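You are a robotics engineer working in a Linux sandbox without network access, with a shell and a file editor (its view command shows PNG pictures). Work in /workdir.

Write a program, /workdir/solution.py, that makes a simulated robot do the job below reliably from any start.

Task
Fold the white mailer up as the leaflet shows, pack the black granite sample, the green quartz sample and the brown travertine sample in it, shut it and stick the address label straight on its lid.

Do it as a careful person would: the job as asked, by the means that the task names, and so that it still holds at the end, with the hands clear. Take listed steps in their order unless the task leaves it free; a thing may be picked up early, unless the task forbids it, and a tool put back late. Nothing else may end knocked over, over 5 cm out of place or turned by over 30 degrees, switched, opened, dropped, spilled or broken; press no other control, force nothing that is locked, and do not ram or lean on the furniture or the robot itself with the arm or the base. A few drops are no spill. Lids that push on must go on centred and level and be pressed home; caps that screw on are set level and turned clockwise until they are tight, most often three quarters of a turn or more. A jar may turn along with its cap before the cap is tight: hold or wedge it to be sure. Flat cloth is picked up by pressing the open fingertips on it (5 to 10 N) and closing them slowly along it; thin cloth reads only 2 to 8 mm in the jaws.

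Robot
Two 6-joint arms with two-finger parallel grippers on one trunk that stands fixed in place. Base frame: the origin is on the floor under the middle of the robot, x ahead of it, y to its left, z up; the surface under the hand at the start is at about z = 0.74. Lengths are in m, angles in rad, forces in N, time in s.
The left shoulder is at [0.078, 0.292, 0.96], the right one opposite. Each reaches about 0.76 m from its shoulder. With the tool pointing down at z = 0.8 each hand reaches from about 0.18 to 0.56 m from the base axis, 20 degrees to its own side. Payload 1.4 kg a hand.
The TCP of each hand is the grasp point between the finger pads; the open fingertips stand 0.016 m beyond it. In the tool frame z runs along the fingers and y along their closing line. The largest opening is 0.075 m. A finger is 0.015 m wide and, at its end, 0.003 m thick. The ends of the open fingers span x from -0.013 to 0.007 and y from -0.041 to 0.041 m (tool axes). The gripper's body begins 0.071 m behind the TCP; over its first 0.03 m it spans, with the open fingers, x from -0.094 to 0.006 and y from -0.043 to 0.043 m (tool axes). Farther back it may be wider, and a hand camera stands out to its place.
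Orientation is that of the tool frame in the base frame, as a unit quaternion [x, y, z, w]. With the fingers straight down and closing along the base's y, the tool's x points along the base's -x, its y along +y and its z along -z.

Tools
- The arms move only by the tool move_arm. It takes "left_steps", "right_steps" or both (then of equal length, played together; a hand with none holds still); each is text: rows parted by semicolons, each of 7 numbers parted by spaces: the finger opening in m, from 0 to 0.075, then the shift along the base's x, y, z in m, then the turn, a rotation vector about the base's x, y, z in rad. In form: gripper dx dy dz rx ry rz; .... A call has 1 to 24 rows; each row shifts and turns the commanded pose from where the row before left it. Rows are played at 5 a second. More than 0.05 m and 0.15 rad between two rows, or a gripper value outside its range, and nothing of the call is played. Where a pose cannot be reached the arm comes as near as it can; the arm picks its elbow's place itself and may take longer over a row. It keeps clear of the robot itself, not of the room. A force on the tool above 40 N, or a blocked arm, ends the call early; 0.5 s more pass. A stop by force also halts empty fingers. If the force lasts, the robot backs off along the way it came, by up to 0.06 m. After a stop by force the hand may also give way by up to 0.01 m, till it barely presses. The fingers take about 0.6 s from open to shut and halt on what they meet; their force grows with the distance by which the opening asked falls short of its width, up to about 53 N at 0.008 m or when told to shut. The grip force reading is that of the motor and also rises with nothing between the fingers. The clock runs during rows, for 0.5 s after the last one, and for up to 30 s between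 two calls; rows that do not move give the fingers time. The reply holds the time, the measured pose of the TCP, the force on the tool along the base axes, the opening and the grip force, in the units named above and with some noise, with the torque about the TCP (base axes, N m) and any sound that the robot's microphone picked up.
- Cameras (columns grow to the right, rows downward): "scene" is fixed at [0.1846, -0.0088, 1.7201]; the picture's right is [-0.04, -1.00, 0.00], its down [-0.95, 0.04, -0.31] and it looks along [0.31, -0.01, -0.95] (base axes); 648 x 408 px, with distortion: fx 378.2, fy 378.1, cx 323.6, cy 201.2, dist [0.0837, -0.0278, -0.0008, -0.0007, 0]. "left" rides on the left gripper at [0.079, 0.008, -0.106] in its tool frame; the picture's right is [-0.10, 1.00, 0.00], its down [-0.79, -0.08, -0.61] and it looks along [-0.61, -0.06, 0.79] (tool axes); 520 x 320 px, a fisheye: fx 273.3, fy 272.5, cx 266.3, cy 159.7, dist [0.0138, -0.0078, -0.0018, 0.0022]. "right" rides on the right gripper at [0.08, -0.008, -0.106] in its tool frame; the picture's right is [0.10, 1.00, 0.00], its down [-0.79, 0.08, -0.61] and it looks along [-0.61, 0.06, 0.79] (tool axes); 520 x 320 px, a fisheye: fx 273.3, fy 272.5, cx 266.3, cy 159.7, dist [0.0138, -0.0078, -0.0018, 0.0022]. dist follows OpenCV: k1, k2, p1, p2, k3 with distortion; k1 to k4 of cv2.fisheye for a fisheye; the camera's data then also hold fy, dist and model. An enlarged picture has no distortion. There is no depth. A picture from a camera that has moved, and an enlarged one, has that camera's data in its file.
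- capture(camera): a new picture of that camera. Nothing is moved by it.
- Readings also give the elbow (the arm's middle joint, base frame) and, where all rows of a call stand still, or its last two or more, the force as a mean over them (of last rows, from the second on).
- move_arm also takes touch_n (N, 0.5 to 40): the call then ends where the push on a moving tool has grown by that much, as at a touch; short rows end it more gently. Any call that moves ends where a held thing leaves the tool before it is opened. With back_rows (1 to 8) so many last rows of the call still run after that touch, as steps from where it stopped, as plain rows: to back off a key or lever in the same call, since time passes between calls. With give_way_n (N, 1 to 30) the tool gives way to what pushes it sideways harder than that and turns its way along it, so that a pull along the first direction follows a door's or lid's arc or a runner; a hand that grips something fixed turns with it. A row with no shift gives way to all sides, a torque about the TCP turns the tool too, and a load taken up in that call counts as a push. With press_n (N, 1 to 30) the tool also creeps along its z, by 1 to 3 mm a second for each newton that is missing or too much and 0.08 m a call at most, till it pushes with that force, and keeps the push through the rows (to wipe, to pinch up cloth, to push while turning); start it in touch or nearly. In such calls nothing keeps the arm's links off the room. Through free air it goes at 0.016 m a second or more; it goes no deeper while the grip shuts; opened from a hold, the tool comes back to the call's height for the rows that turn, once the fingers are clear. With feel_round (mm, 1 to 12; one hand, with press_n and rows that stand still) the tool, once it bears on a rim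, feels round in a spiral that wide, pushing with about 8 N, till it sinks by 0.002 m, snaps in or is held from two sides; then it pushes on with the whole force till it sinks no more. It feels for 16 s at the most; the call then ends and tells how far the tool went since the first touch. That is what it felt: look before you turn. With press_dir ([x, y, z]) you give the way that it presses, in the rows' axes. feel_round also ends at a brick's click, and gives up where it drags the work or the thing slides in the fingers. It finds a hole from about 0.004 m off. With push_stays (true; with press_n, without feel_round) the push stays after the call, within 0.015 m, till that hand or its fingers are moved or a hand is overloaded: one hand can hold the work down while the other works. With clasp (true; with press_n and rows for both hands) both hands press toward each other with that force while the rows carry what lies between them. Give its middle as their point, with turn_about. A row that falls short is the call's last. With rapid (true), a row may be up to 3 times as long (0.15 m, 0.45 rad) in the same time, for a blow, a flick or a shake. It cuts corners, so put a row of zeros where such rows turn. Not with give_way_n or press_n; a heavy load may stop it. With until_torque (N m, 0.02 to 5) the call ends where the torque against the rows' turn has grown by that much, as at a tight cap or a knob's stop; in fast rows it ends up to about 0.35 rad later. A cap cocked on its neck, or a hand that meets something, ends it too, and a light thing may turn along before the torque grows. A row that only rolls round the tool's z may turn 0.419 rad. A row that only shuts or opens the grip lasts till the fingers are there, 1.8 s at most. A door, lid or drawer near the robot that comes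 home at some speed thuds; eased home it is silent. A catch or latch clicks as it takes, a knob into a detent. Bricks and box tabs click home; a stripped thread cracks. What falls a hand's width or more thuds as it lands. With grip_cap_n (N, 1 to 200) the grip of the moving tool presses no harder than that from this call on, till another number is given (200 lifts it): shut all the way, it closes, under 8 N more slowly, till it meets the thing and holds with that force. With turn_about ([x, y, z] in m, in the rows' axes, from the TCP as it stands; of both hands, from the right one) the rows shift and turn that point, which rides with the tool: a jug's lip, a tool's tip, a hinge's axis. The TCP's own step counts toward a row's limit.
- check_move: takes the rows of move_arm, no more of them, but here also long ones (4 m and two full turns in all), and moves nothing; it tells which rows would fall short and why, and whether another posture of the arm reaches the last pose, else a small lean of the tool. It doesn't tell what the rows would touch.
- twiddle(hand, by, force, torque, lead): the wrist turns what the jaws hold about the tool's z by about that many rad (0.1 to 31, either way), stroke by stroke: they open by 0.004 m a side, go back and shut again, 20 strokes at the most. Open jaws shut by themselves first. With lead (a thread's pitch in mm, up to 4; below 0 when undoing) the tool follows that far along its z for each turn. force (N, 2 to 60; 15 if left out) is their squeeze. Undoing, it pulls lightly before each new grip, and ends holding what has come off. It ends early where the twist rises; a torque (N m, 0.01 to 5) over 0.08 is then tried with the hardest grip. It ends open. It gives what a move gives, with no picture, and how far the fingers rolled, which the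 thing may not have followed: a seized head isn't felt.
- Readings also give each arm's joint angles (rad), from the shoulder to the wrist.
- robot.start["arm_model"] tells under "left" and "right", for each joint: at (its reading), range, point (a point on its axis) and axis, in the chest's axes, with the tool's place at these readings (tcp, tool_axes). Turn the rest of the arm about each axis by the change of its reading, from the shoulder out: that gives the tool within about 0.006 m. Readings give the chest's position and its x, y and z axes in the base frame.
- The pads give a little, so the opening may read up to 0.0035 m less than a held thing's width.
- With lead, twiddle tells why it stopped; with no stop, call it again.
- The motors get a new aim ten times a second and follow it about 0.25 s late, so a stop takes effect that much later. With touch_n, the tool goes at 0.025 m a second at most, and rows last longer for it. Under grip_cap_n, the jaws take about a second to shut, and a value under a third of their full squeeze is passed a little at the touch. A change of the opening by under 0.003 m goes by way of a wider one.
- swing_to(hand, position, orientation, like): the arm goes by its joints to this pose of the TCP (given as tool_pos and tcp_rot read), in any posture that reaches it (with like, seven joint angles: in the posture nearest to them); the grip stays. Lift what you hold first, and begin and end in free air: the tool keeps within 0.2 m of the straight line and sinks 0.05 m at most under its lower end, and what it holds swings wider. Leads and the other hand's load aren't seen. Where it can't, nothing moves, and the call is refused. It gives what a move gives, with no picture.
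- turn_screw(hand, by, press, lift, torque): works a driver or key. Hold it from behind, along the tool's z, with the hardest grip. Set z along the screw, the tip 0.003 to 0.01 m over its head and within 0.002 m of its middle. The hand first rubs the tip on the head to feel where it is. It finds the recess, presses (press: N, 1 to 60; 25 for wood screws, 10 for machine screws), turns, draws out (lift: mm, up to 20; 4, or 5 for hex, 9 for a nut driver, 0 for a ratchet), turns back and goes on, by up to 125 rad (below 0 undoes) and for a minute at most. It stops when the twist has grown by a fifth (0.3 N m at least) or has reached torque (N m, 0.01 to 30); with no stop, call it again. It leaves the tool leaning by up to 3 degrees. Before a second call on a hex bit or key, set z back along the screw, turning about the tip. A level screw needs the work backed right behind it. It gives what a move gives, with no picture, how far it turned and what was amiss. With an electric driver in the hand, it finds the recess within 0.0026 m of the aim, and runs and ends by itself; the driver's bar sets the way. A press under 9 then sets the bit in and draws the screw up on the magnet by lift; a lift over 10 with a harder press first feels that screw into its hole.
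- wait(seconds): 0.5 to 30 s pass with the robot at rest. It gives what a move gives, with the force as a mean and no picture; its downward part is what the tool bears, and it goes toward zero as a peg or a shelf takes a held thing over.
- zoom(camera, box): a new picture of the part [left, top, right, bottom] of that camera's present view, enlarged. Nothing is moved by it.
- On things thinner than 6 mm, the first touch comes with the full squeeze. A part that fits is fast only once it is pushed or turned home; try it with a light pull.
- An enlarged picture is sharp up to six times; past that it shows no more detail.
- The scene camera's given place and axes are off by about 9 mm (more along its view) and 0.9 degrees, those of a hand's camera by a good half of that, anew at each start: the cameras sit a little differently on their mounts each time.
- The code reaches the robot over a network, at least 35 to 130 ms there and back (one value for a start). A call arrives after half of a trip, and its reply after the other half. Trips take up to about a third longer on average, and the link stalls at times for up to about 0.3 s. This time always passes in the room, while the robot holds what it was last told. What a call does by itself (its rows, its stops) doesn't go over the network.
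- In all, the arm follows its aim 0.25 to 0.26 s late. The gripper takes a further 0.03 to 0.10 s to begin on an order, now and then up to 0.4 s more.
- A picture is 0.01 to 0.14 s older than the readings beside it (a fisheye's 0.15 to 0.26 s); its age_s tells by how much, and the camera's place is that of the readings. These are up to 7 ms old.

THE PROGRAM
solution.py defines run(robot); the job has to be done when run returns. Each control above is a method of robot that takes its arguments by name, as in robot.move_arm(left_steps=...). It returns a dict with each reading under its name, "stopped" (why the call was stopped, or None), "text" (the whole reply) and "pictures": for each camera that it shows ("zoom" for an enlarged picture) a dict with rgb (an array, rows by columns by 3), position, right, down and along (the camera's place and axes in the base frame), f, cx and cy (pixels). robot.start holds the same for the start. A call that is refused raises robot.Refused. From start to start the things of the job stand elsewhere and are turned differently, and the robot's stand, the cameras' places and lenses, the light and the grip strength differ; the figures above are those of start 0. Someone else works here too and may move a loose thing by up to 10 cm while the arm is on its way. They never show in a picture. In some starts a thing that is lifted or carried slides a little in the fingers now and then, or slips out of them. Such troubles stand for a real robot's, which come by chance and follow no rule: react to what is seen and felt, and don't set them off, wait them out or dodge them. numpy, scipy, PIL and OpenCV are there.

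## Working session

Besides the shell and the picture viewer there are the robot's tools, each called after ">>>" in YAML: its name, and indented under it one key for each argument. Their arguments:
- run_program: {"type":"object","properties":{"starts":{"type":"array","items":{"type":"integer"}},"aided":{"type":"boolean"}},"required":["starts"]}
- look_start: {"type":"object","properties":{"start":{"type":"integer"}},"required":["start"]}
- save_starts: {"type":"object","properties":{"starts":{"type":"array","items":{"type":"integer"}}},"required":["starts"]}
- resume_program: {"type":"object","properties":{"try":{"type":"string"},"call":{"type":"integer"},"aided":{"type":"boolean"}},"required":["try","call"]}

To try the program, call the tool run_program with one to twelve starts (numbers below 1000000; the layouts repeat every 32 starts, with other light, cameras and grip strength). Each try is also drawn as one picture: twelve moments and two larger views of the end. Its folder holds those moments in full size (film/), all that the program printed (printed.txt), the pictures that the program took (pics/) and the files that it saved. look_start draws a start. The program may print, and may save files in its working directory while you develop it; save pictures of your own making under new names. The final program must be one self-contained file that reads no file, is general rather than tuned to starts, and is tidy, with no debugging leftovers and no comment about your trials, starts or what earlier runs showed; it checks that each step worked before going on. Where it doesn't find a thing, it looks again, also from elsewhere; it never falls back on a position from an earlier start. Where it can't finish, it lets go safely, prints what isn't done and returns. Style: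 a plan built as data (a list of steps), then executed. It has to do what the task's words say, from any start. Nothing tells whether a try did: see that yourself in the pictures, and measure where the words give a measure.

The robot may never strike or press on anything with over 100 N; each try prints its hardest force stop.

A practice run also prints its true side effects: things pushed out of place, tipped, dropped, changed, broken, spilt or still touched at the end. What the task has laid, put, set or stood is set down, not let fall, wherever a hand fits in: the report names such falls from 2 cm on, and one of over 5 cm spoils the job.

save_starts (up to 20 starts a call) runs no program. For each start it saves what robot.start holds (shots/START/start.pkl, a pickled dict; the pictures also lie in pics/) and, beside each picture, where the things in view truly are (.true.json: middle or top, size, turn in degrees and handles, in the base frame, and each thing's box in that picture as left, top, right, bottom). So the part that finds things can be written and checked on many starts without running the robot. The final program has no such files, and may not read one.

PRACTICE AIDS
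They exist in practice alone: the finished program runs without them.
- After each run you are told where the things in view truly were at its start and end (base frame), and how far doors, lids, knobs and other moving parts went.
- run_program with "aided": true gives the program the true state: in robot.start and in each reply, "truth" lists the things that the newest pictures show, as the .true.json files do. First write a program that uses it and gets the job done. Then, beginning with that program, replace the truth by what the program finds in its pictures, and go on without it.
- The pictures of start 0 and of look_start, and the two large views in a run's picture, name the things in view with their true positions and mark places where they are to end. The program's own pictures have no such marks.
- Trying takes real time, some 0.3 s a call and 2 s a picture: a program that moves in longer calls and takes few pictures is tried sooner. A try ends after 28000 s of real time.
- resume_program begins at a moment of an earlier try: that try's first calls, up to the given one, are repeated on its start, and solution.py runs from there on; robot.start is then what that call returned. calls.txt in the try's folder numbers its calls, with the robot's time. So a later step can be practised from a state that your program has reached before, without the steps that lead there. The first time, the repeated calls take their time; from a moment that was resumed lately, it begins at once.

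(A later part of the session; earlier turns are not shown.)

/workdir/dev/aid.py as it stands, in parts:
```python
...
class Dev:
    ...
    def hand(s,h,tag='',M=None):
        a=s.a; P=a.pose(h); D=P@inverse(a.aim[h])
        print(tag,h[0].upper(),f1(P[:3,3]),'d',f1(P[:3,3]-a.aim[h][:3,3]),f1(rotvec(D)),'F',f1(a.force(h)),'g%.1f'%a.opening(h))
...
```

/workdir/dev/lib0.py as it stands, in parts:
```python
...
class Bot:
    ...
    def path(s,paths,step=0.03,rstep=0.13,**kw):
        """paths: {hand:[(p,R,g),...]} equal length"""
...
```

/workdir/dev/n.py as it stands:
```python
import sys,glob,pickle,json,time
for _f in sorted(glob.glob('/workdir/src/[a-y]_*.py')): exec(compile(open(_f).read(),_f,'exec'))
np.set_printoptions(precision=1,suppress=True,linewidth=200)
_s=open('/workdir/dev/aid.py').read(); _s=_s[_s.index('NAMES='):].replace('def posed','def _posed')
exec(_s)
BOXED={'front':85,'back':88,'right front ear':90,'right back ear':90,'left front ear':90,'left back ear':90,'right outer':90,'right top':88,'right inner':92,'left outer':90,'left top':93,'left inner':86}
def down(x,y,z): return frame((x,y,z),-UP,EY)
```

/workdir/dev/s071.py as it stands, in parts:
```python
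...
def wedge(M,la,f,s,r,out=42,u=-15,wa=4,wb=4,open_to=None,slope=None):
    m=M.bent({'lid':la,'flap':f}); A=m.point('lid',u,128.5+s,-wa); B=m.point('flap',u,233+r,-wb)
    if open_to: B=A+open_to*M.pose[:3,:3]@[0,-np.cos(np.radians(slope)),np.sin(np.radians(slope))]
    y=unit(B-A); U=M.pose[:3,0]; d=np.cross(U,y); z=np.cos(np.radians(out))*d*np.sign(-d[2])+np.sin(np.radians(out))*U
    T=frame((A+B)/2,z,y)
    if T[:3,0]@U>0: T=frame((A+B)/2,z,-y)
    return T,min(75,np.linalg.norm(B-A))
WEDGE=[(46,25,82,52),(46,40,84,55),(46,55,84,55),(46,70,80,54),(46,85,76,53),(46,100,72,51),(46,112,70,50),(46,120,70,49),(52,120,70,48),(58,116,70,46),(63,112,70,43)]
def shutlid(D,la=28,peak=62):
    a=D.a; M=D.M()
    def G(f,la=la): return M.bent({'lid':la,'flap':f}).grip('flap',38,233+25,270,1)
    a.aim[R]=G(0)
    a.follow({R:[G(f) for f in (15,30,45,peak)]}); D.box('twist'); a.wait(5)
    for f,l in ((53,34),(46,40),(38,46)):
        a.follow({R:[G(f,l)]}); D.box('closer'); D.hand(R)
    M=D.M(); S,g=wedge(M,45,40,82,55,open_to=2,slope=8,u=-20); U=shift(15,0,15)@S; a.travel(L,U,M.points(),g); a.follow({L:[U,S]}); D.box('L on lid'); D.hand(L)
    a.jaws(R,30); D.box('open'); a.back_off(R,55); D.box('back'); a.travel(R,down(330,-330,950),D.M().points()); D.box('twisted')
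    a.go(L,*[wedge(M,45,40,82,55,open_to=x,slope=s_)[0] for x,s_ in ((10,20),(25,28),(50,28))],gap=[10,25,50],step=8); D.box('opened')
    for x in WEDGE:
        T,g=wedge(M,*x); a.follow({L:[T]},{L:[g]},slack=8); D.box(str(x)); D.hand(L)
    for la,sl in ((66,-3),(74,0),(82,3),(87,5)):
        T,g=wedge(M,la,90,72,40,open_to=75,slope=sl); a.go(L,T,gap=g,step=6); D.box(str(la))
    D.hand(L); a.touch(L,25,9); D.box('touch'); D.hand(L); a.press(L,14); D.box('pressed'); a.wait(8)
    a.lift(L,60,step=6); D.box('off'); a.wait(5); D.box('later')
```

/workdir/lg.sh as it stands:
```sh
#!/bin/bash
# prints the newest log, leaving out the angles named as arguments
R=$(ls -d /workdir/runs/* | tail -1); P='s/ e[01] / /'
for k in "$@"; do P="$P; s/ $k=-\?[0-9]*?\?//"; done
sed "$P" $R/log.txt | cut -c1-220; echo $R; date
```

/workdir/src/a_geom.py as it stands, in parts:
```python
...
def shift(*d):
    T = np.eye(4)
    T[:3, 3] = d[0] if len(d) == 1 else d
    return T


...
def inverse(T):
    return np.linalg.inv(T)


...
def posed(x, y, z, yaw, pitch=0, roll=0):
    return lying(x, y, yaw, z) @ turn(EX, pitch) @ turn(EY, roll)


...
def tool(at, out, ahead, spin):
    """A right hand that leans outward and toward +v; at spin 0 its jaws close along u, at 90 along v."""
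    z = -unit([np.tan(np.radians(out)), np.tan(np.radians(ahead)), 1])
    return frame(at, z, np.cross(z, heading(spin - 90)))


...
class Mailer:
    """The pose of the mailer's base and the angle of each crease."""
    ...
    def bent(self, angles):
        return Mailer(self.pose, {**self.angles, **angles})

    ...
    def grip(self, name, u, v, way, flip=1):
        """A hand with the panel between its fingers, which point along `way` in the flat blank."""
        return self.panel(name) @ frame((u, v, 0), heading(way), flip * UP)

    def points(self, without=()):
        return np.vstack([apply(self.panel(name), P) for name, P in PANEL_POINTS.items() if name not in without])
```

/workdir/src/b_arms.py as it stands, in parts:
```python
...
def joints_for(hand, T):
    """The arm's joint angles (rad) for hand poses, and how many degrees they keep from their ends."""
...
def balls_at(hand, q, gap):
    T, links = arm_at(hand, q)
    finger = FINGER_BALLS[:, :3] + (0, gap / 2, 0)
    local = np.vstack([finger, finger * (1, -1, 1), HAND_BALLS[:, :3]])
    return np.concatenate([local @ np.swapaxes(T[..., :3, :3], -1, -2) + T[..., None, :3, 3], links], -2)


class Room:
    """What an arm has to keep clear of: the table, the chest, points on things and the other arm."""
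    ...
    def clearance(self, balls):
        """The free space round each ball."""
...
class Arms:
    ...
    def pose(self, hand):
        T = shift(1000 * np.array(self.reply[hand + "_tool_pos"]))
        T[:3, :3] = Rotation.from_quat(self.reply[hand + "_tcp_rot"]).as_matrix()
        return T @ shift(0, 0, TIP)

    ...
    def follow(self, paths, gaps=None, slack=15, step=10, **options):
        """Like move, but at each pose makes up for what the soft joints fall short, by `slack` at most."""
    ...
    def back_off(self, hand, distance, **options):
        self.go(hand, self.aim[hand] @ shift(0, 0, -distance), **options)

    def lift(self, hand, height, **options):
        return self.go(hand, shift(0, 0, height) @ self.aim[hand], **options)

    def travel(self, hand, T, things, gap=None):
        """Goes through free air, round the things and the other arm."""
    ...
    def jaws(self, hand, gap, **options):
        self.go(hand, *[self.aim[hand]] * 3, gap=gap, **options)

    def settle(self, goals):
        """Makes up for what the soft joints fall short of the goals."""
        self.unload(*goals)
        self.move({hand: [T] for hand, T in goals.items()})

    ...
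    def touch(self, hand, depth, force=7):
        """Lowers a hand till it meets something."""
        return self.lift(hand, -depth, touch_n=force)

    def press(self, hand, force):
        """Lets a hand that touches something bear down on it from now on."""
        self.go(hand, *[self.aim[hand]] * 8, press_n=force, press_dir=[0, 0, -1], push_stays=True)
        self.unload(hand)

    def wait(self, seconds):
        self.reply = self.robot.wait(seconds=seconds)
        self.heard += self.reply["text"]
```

```bash
cd /workdir
cat > /tmp/t.py <<'E'
import sys; sys.path.insert(0,'/workdir/dev')
from s071 import *
M=Mailer(posed(430,-69,741.5,-95),{**BOXED,'lid':29,'left wing':87,'right wing':87,'flap':33})
for lid,f in ((29,33),(46,60),(63,112)):
  m=M.bent({'lid':lid,'flap':f}); O=balls_at(L,joints_for(L,wedge(M,lid,f,80,52,u=5)[0])[0],70); room=Room(m.points(),O)
  for out,ah,spin in ((20,0,-90),(20,-20,-90),(25,-20,-60),(30,-20,-45),(30,-25,0),(25,-10,0),(55,-10,90)):
    T=M.pose@tool((81,0,76),out,ah,spin); q,s=joints_for(R,T); c=room.clearance(balls_at(R,q,0)); print(lid,out,ah,spin,'joint %.0f'%s,'fing',c[:10].round(),'hand %.0f'%c[20:].min())
E
python3 /tmp/t.py
```

```text
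29 20 0 -90 joint 15 fing [-0.  6. 13. 12. 28. 17. 47. 23. 54. 95.] hand 26
29 20 -20 -90 joint 13 fing [-0.  6. 13. 10. 29. 16. 47. 21. 53. 99.] hand -4
29 25 -20 -60 joint 44 fing [ -0.   6.  13.  10.  28.  15.  42.  19.  47. 110.] hand 23
29 30 -20 -45 joint 50 fing [-0.  6. 12. 11. 26. 15. 38. 20. 43. 68.] hand 28
29 30 -25 0 joint 49 fing [-0.  4.  8.  8. 12.  8. 16. 10. 19. 36.] hand 17
29 25 -10 0 joint 61 fing [ 0.  3.  6.  5.  8.  5.  9.  6. 12. 36.] hand 5
29 55 -10 90 joint 36 fing [-2.  7.  5. 18.  7. 25.  7. 35. 20. 10.] hand 24
46 20 0 -90 joint 15 fing [-0.  7. 13. 12. 28. 18. 47. 24. 55. 95.] hand -3
46 20 -20 -90 joint 13 fing [-0.  6. 13. 11. 29. 17. 48. 22. 54. 99.] hand -1
46 25 -20 -60 joint 44 fing [ -0.   6.  13.  11.  28.  15.  43.  20.  48. 110.] hand 24
46 30 -20 -45 joint 50 fing [-0.  6. 12. 12. 27. 16. 39. 21. 45. 72.] hand 31
46 30 -25 0 joint 49 fing [-0.  5.  8.  8. 13.  9. 19. 12. 25. 51.] hand 16
46 25 -10 0 joint 61 fing [ 0.  3.  6.  6.  9.  6. 16.  8. 25. 51.] hand 16
46 55 -10 90 joint 36 fing [-2.  7.  5. 19.  8. 26.  8. 36. 19. 15.] hand 35
63 20 0 -90 joint 15 fing [-0.  8. 13. 13. 28. 21. 47. 32. 58. 95.] hand 42
63 20 -20 -90 joint 13 fing [-0.  8. 13. 13. 29. 18. 48. 27. 56. 99.] hand 3
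63 25 -20 -60 joint 44 fing [ -0.   8.  13.  12.  28.  17.  45.  27.  53. 110.] hand 9
63 30 -20 -45 joint 50 fing [-0.  8. 12. 13. 27. 18. 42. 27. 51. 73.] hand 34
63 30 -25 0 joint 49 fing [-0.  6.  9.  9. 16. 11. 30. 18. 40. 66.] hand 33
63 25 -10 0 joint 61 fing [ 0.  5.  7.  7. 13. 11. 28. 21. 39. 61.] hand 40
63 55 -10 90 joint 36 fing [-2.  7.  7. 19.  8. 27. 13. 37. 24. 34.] hand 44
```

```bash
cd /workdir; python3 - <<'E'
s=open('dev/s071.py').read()
s=s[:s.index('def shutlid')].replace('u=-15','u=0')+'''def shutlid(D,la=28,peak=60):
    a=D.a; M=D.M()
    def G(f,la=la): return M.bent({'lid':la,'flap':f}).grip('flap',38,233+25,270,1)
    a.aim[R]=G(0)
    a.go(R,*[shift(0,0,-3)@G(f) for f in (10,20,30,40,50,peak)],step=12); D.box('twist'); a.wait(5)
    a.go(R,*[shift(0,0,-3)@G(f) for f in (53,44,36)],step=12); M=D.M(); D.box('back'); D.hand(R)
    S,g=wedge(M,29,40,82,55,open_to=2,slope=0,u=-10); U=shift(25,0,5)@S; a.travel(L,U,M.points(),g); a.settle({L:U}); a.go(L,S); D.box('L on lid'); D.hand(L)
    a.jaws(R,30); a.back_off(R,55); M=D.M()
    H=M.pose@tool((80,-5,76),28,-22,-50); U=shift(0,0,12)@H@shift(0,0,-25); a.travel(R,U,M.points(),0); a.settle({R:U}); a.go(R,shift(0,0,10)@H); a.touch(R,30); D.hand(R,'touch'); a.press(R,20); D.box('held'); print(f1((inverse(M.pose)@a.pose(R))[:3,3]))
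    for l in (38,46):
        T,g=wedge(M,l,40,80,55,open_to=2,slope=8); a.go(L,T,step=6); D.box('lid %d'%l); D.hand(L)
    a.settle({L:T}); D.box('settled')
    a.go(L,*[wedge(M,45,40,82,55,open_to=x,slope=s_)[0] for x,s_ in ((10,20),(25,28),(50,28))],gap=[10,25,50],step=8); D.box('opened')
    for x in WEDGE:
        T,g=wedge(M,*x); a.go(L,T,gap=g,step=6); D.box(str(x)); D.hand(L)
    for la,sl in ((66,-3),(74,0),(82,3),(87,5)):
        T,g=wedge(M,la,90,72,40,open_to=75,slope=sl); a.go(L,T,gap=g,step=6); D.box(str(la))
    D.hand(L); a.lift(R,25); a.back_off(R,40); a.touch(L,25,9); D.box('touch'); D.hand(L); a.press(L,14); D.box('pressed'); a.wait(8)
    a.lift(L,60,step=6); D.box('off'); a.wait(5); D.box('later')
'''
open('dev/s071.py','w').write(s)
E
```

```text
(no output)
```

>>> resume_program:
  try: "064_start12"
  call: 314
  aided: true

```text
start 12: the program ran to its end; ended at 671 s after 42 calls; force stops 0; side effects: none; picture: runs/073_start12/film.png
truly, at the start (base frame, m): white mailer middle [0.388, -0.075, 0.741], turned -77.0 degrees; black granite sample middle [0.343, 0.238, 0.748], turned 100.0 degrees; white mailer inside top [0.392, -0.074, 0.743], turned -77.0 degrees; green quartz sample middle [0.49, 0.26, 0.748], turned -29.0 degrees; brown travertine sample middle [0.6, 0.201, 0.748], turned 55.0 degrees; address label middle [0.621, -0.328, 0.8], turned -96.0 degrees; white mailer front wall middle [0.299, -0.095, 0.741], turned to -0.0 degrees (shut 90.0, open 0.0); white mailer left inner wall middle [0.342, 0.122, 0.741], turned to 0.0 degrees (shut 90.0, open 0.0); white mailer left wall top middle [0.351, 0.083, 0.741], turned to 0.0 degrees (shut 90.0, open 0.0); white mailer right front ear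 middle [0.323, -0.197, 0.741], turned to -0.0 degrees (shut 90.0, open 0.0); white mailer left front ear middle [0.277, 0.006, 0.741], turned to -0.0 degrees (shut 90.0, open 0.0); white mailer left outer wall middle [0.361, 0.043, 0.741], turned to -0.0 degrees (shut 90.0, open 0.0); white mailer right outer wall middle [0.415, -0.193, 0.741], turned to -0.0 degrees (shut 90.0, open 0.0); white mailer left back ear middle [0.452, 0.047, 0.741], turned to 0.0 degrees (shut 90.0, open 0.0); white mailer back wall middle [0.477, -0.054, 0.741], turned to -0.0 degrees (shut 90.0, open 0.0); white mailer right wall top middle [0.424, -0.233, 0.741], turned to 0.0 degrees (shut 90.0, open 0.0)
truly, at the end (base frame, m): white mailer middle [0.417, -0.057, 0.741], turned -79.0 degrees; white mailer inside top [0.421, -0.057, 0.743], turned -79.0 degrees; address label middle [0.621, -0.328, 0.8], turned -96.0 degrees; white mailer right wall top middle [0.432, -0.136, 0.817], turned to 89.0 degrees (shut 90.0, open 0.0); white mailer right lid wing middle [0.428, -0.129, 0.799], turned to 88.4 degrees (shut 90.0, open 0.0); white mailer right front ear middle [0.399, -0.142, 0.78], turned to 89.5 degrees (shut 90.0, open 0.0); white mailer right outer wall middle [0.433, -0.139, 0.779], turned to 89.7 degrees (shut 90.0, open 0.0); white mailer right inner wall middle [0.432, -0.133, 0.78], turned to 91.2 degrees (shut 90.0, open 0.0); white mailer tuck flap middle [0.335, -0.073, 0.832], turned to 17.8 degrees (shut 90.0, open 0.0); white mailer lid middle [0.418, -0.057, 0.826], turned to 78.1 degrees (shut 90.0, open 0.0); white mailer front wall middle [0.361, -0.068, 0.778], turned to 84.5 degrees (shut 90.0, open 0.0); white mailer back wall middle [0.469, -0.047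, 0.779], turned to 91.0 degrees (shut 90.0, open 0.0); white mailer left lid wing middle [0.4, 0.013, 0.799], turned to 89.0 degrees (shut 90.0, open 0.0); white mailer left wall top middle [0.402, 0.021, 0.816], turned to 93.3 degrees (shut 90.0, open 0.0); white mailer left front ear middle [0.369, 0.015, 0.78], turned to 89.5 degrees (shut 90.0, open 0.0); white mailer left inner wall middle [0.403, 0.018, 0.779], turned to 86.2 degrees (shut 90.0, open 0.0)
truly, parts that move: white mailer front wall turns from 90 (shut) to 0 (open) degrees: -0 at the start, -0 to 85.2 on the way, 84.5 at the end; white mailer left inner wall turns from 90 (shut) to 0 (open) degrees: 0 at the start, 0 to 86.6 on the way, 86.2 at the end; white mailer left wall top turns from 90 (shut) to 0 (open) degrees: 0 at the start, 0 to 93.5 on the way, 93.3 at the end; white mailer right front ear turns from 90 (shut) to 0 (open) degrees: -0 at the start, -0 to 90.6 on the way, 89.5 at the end; white mailer left front ear turns from 90 (shut) to 0 (open) degrees: -0 at the start, -0 to 89.5 on the way, 89.5 at the end; white mailer left outer wall turns from 90 (shut) to 0 (open) degrees: -0 at the start, -0 to 89.6 on the way, 89.6 at the end; white mailer right outer wall turns from 90 (shut) to 0 (open) degrees: -0 at the start, -0 to 90.4 on the way, 89.7 at the end; white mailer left back ear turns from 90 (shut) to 0 (open) degrees: 0 at the start, 0 to 0 on the way, 0 at the end
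```

```bash
cd /workdir; ./lg.sh RBE RFE RI RO RT LBE LFE LI LO LT back
```

```text
   twist t=582 (430 -69 742) (-95 0 0) flap=60 front=85 LW=86 lid=29 RW=86
   back t=590 (430 -69 742) (-95 0 0) flap=37 front=85 LW=86 lid=29 RW=86
 R (415 -108 927) d (3 -2 9) (-3 -2 1) F (0 1 3) g2.2
   L on lid t=598 (430 -69 742) (-95 0 0) flap=37 front=85? LW=86 lid=29 RW=86
 L (457 -60 891) d (4 1 0) (-0 -1 -0) F (6 -2 2) g1.9
touch R (418 -145 818) d (0 0 0) (0 0 -0) F (-1 -2 -0) g0.0
   held t=613 (430 -60 742) (-91 0 0) flap=32 front=85 LW=83 lid=23 RW=86
(67 -0 73)
   lid 38 t=615 (430 -59 742) (-91 0 0) flap=32 front=85 LW=83 lid=24 RW=87
 L (462 -68 887) d (20 2 3) (-1 -5 0) F (-0 3 1) g1.6
   lid 46 t=616 (430 -59 742) (-91 0 0) flap=32 front=85 LW=86 lid=29 RW=88
 L (458 -71 882) d (25 -2 5) (-1 -6 -0) F (5 1 2) g1.6
   settled t=617 (430 -59 742) (-90 0 0) flap=32 front=85 LW=86 lid=30 RW=89
   opened t=620 (415 -54 742) (-79 0 0) flap=32 front=85 LW=88 lid=47 RW=89
   (46, 25, 82, 52) t=621 (415 -54 742) (-80 0 0) flap=32 front=85 LW=88 lid=46 RW=89
 L (384 -65 888) d (-16 2 -8) (-1 0 -0) F (6 -1 1) g74.5
   (46, 40, 84, 55) t=623 (415 -54 742) (-80 0 0) flap=38 front=85 LW=88 lid=47 RW=89
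 L (378 -65 884) d (-18 1 -6) (-0 1 0) F (5 -2 1) g74.5
   (46, 55, 84, 55) t=625 (415 -54 742) (-79 0 0) flap=46 front=85 LW=89 lid=50 RW=89
 L (373 -65 878) d (-23 1 -5) (-1 3 0) F (2 -0 1) g74.5
   (46, 70, 80, 54) t=627 (415 -54 742) (-80 0 0) flap=47 front=85 LW=89 lid=57 RW=89
 L (375 -66 870) d (-24 1 -5) (-1 3 -0) F (1 -1 2) g71.6
   (46, 85, 76, 53) t=629 (415 -54 742) (-80 0 0) flap=46 front=85 LW=89 lid=65 RW=89
 L (381 -66 863) d (-23 1 -5) (-1 3 0) F (2 -1 2) g67.5
   (46, 100, 72, 51) t=630 (415 -54 742) (-80 0 0) flap=37 front=85 LW=89 lid=74 RW=89
 L (388 -67 857) d (-23 0 -5) (-1 3 -0) F (-1 -0 2) g61.6
   (46, 112, 70, 50) t=632 (415 -54 742) (-79 0 0) flap=33 front=85 LW=89 lid=79 RW=89
 L (397 -68 854) d (-19 0 -4) (-1 2 -0) F (2 -2 1) g55.6
   (46, 120, 70, 49) t=633 (415 -53 742) (-79 0 0) flap=33 front=85 LW=89 lid=79 RW=89
 L (401 -69 854) d (-18 -1 -3) (-1 1 -0) F (4 -2 -1) g50.5
   (52, 120, 70, 48) t=635 (415 -53 742) (-80 0 0) flap=33 front=85 LW=89 lid=83 RW=88
 L (399 -69 849) d (-16 -1 -1) (-1 1 0) F (1 -2 1) g49.1
   (58, 116, 70, 46) t=636 (415 -53 742) (-80 0 0) flap=30 front=85 LW=89 lid=86 RW=88
 L (397 -69 847) d (-14 -2 2) (-2 0 0) F (-2 2 4) g50.0
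   (63, 112, 70, 43) t=637 (415 -53 742) (-79 0 0) flap=25 front=85 LW=89 lid=86 RW=88
 L (396 -70 846) d (-11 -3 6) (-2 -1 0) F (-0 2 5) g50.0
   66 t=642 (415 -53 742) (-79 0 0) flap=27 front=85 LW=89 lid=79 RW=89
   74 t=643 (415 -53 742) (-79 0 0) flap=27 front=85 LW=89 lid=79 RW=89
   82 t=644 (415 -53 742) (-79 0 0) flap=27 front=85 LW=89 lid=86 RW=88
   87 t=645 (415 -53 742) (-79 0 0) flap=23 front=85 LW=89 lid=86 RW=88
 L (361 -63 830) d (-18 1 0) (-1 1 0) F (-1 3 8) g74.8
   touch t=648 (417 -57 742) (-79 0 0) flap=18 front=84 LW=89 lid=87 RW=88
 L (362 -67 831) d (0 0 0) (-0 0 -0) F (-0 0 3) g75.1
   pressed t=650 (417 -57 742) (-79 0 0) flap=9 front=84 LW=89 lid=88 RW=88
   off t=662 (417 -57 742) (-79 0 0) flap=18 front=84 LW=89 lid=78 RW=88
   later t=667 (417 -57 742) (-79 0 0) flap=18 front=84 LW=89 lid=78 RW=88
/workdir/runs/073_start12
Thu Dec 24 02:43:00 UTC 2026
```

```bash
cd /workdir; head -32 runs/064_start12/log.txt | sed -E 's/ (RBE|RFE|RI|RO|RT|LBE|LFE|LI|LO|LT|front)=-?[0-9]+\??//g' | cut -c1-170; grep -n "over-closed" -A3 runs/065_start12/log.txt | sed -E 's/ (RBE|RFE|RI|RO|RT|LBE|LFE|LI|LO|LT|front)=-?[0-9]+\??//g' | cut -c1-170; grep -l "lid wing" runs/*/pics/*.true.json shots/*/pics/*.true.json 2>/dev/null | head -3
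```

```text
   (0, 0) t=548 (415 -65 742) (-93 0 0) e1 back=88? flap=1 LW=-1 lid=-1
 L (480 51 886) d (0 -0 1) (-0 -0 -0) F (0 0 1) g36.5
 R (468 -186 886) d (0 -0 1) (0 -0 0) F (-1 -1 2) g35.9
   (0, 0) t=550 (414 -65 742) (-93 0 0) e0 back=88? flap=1 lid=-2 RW=4
 L (479 51 886) d (-0 -0 1) (-0 0 -0) F (-2 1 0) g1.9
 R (470 -187 885) d (2 -1 1) (0 -1 1) F (2 -0 2) g2.2
   (94, 0, -4) t=557 (423 -66 748) (-90 -6 -0) e0 back=88? flap=1 LW=93 lid=7 RW=95
 L (436 -2 890) d (6 -6 8) (-1 -2 -1) F (-1 3 4) g1.9
 R (431 -131 889) d (8 3 7) (-0 -2 2) F (-4 1 5) g2.2
   (94, 12, -4) t=559 (423 -65 744) (-90 -5 1) e0 back=88? flap=1? LW=94 lid=17 RW=96
 L (421 -0 879) d (4 -4 7) (-1 -2 -0) F (-1 -0 5) g1.9
 R (416 -130 879) d (6 3 8) (-0 -2 1) F (-1 3 7) g2.2
   (94, 20, -4) t=560 (414 -65 746) (-97 -4 -0) e0 back=88? flap=1? LW=94 lid=25 RW=96
 L (412 1 871) d (3 -4 8) (-1 -2 0) F (-1 -2 4) g1.9
 R (407 -130 870) d (5 3 7) (-0 -2 1) F (-1 3 6) g2.2
   (92, 30, -4) t=561 (425 -68 742) (-93 0 0) e0 back=88? flap=1? LW=91 lid=25? RW=95
 L (403 3 857) d (2 -4 7) (-1 -1 -0) F (-0 0 7) g1.9
 R (399 -132 858) d (5 2 7) (-0 -2 0) F (2 2 -0) g2.2
      ! twist:15 R chest -8 
   R off t=565 (425 -68 742) (-93 0 0) e1 back=88 flap=1 LW=91 lid=31 RW=87
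   flap gripped t=573 (425 -68 742) (-94 0 0) e1 back=88? flap=-4 LW=92 lid=31 RW=87
    right in flap (40 258 -5) z (0.00 -1.00 -0.04) y (0.05 -0.04 1.00)
   L off t=577 (426 -69 742) (-95 0 0) e0 back=88? flap=-2 LW=86 lid=29 RW=87
   twist t=580 (426 -69 742) (-95 0 0) e0 back=88? flap=30 LW=86 lid=29 RW=86
 R (416 -108 929) d (1 -3 9) (-2 -2 -1) F (-4 -0 7) g2.2
      ! twist:19 R joint -2 
   twist t=583 (428 -70 742) (-94 0 0) e1 back=88? flap=61 LW=86 lid=29 RW=86
 R (408 -111 916) d (-3 -6 9) (-2 -0 -2) F (-4 -3 7) g2.2
   twisted t=594 (424 -70 742) (-97 0 0) e0 back=88? flap=34 LW=52 lid=15 RW=54
   over flap t=601 (424 -70 749) (-98 -7 0) e1 back=88? flap=53 LW=52 lid=8 RW=53
   (25, 30, 48, 15) t=603 (424 -70 742) (-97 0 0) e-1 back=88? flap=64 LW=52 lid=10 RW=53
   (30, 50, 54, 22) t=604 (424 -70 742) (-97 0 0) e0 back=88? flap=69 LW=52 lid=20 RW=53
2:   over-closed t=580 (429 -74 742) (-97 0 0) e1 back=88? flap=-1 LW=88 lid=68 RW=89
3- R (364 -108 877) d (-3 -5 6) (-1 -1 -1) F (-1 1 5) g2.2
4-      ! twist2:38 R joint -0  R body -12 flap
5-   twist t=590 (457 -67 742) (-93 0 0) e1 back=88? flap=38 LW=88 lid=48 RW=88
shots/0/pics/000_left.true.json
shots/0/pics/000_right.true.json
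shots/0/pics/000_scene.true.json
```

```bash
cd /workdir
cat > /tmp/t.py <<'E'
import sys; sys.path.insert(0,'/workdir/dev')
from s071 import *
for x,y,yaw in ((415,-65,-93),(450,0,-90),(480,0,-90)):
  M=Mailer(posed(x,y,741.5,yaw),BOXED); print(x,y,yaw)
  for way in (200,215,230,245):
   for flip in (1,-1):
    r=[]
    for f in (0,35,68):
      m=M.bent({'flap':f}); T=m.grip('flap',42,268,way,flip); q,s=joints_for(R,T); c=Room(m.points(['flap'])).clearance(balls_at(R,q,0)); r+=[s,c.min()]
    if min(r[::2])>-5: print(' ',way,flip,np.round(r))
  for pl,pr,r_,s_ in ((35,54,47,69),(42,56,44,76)):
   for th,la in ((0,0),(50,0),(94,0),(94,25),(92,40)):
    m=M.bent({'left wing':th,'right wing':th,'lid':la,'flap':36}); o=[]
    B={}
    for h,psi in ((L,pl),(R,pr)):
      k=SIDE[h]; T=m.grip(h+' wing',k*(72.3+r_),128.5+s_,(180+psi) if h==R else -psi,k); q,s=joints_for(h,T); B[h]=balls_at(h,q,0); o+=[s]
    for h in SIDE: c=Room(m.points([h+' wing'])).clearance(B[h]); o+=[c[:20].min(),c[20:].min()]
    print('  ',pl,pr,th,la,np.round(o),Room(np.zeros((1,3)),B[R]).clearance(B[L])[31:].min().round())
E
python3 /tmp/t.py
```

```text
415 -65 -93
  200 1 [19. 31. 24. 31. 25. 31.]
  200 -1 [ 18.   0.  20. -10.  22.  -4.]
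  215 1 [32. 32. 43. 32. 21. 32.]
  215 -1 [19. 23. 20. 16. 24.  8.]
  230 1 [21. 33. 50. 33. 21. 33.]
  230 -1 [17. 31. 17. 31. 22. 31.]
  245 1 [ 9. 34. 54. 34. 25. 34.]
  245 -1 [14. 34. 13. 34. 19. 34.]
   35 54 0 0 [ 35.  28.  45. 128.  23.  41.] 138.0
   35 54 50 0 [50. 58. 26. 43.  7. 16.] 155.0
   35 54 94 0 [50. 61.  4. 21. -2.  1.] 12.0
   35 54 94 25 [31. 30.  4. 21. -2.  1.] 19.0
   35 54 92 40 [-17.  16.   5. -15.  -1.   2.] -15.0
   42 56 0 0 [32. 26. 40. 61. 24. 39.] 138.0
   42 56 50 0 [60. 62. 19. 34.  8. 18.] 158.0
   42 56 94 0 [55. 57.  5. 14. -9.  1.] 4.0
   42 56 94 25 [35. 32.  5. 14. -9.  1.] 8.0
   42 56 92 40 [ 6. 17.  5. 10. -9.  1.] 13.0
450 0 -90
  200 1 [21. 31. 29. 31. 32. 31.]
  200 -1 [  3.   0.  10. -10.  20.  -4.]
  215 1 [16. 32. 47. 32. 35. 32.]
  215 -1 [10. 23. 13. 16. 21.  8.]
  230 1 [ 0. 33. 52. 33. 36. 33.]
  230 -1 [11. 31. 12. 31. 20. 31.]
  245 -1 [ 5. 34.  9. 34. 18. 34.]
   35 54 0 0 [ 30.  19.  45. 128.  23.  41.] 133.0
   35 54 50 0 [50. 64. 26. 43.  7. 16.] 159.0
   35 54 94 0 [54. 55.  4. 21. -2.  1.] 13.0
   35 54 94 25 [29. 46.  4. 21. -2.  1.] 21.0
   35 54 92 40 [-22.  32.   5. -13.  -1.   2.] 5.0
   42 56 0 0 [25. 16. 40. 61. 24. 39.] 134.0
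   42 56 50 0 [59. 59. 19. 34.  8. 18.] 159.0
   42 56 94 0 [59. 51.  5. 14. -9.  1.] 5.0
   42 56 94 25 [37. 48.  5. 14. -9.  1.] 10.0
   42 56 92 40 [-1. 33.  5. 10. -9.  1.] 15.0
480 0 -90
  200 1 [19. 31. 28. 31. 33. 31.]
  200 -1 [  4.   0.  10. -10.  20.  -4.]
  215 1 [ 2. 32. 46. 32. 39. 32.]
  215 -1 [11. 23. 14. 16. 21.  8.]
  230 -1 [ 4. 31. 13. 31. 20. 31.]
   35 54 0 0 [ 15.   5.  45. 122.  23.  41.] 122.0
   35 54 50 0 [57. 55. 26. 43.  7. 16.] 157.0
   35 54 94 0 [56. 46.  4. 21. -2.  1.] 15.0
   35 54 94 25 [29. 51.  4. 21. -2.  1.] 23.0
   35 54 92 40 [-17.  33.   5. -13.  -1.   2.] 26.0
   42 56 0 0 [10.  2. 40. 61. 24. 39.] 121.0
   42 56 50 0 [67. 48. 19. 34.  8. 18.] 155.0
   42 56 94 0 [61. 40.  5. 14. -9.  1.] 7.0
   42 56 94 25 [42. 53.  5. 14. -9.  1.] 14.0
   42 56 92 40 [ 2. 38.  5. 10. -9.  1.] 34.0
```

```bash
cd /workdir; ls; ls dev src
```

```text
dev
lg.sh
mont.py
pics
runs
shots
solution.py
src
start0
dev:
__pycache__
a_old.py
aid.py
b_old.py
e1.py
fast.py
fit.py
geo.py
kin.py
lay.py
lib0.py
mon.py
n.py
ov.py
plan.py
s025.py
s027.py
s030.py
s032.py
s034.py
s040.py
s042.py
s044.py
s047.py
s051.py
s055.py
s056.py
s059.py
s064.py
s067.py
s068.py
s071.py
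see.py
t1.py
xp.py

src:
a_geom.py
b_arms.py
```

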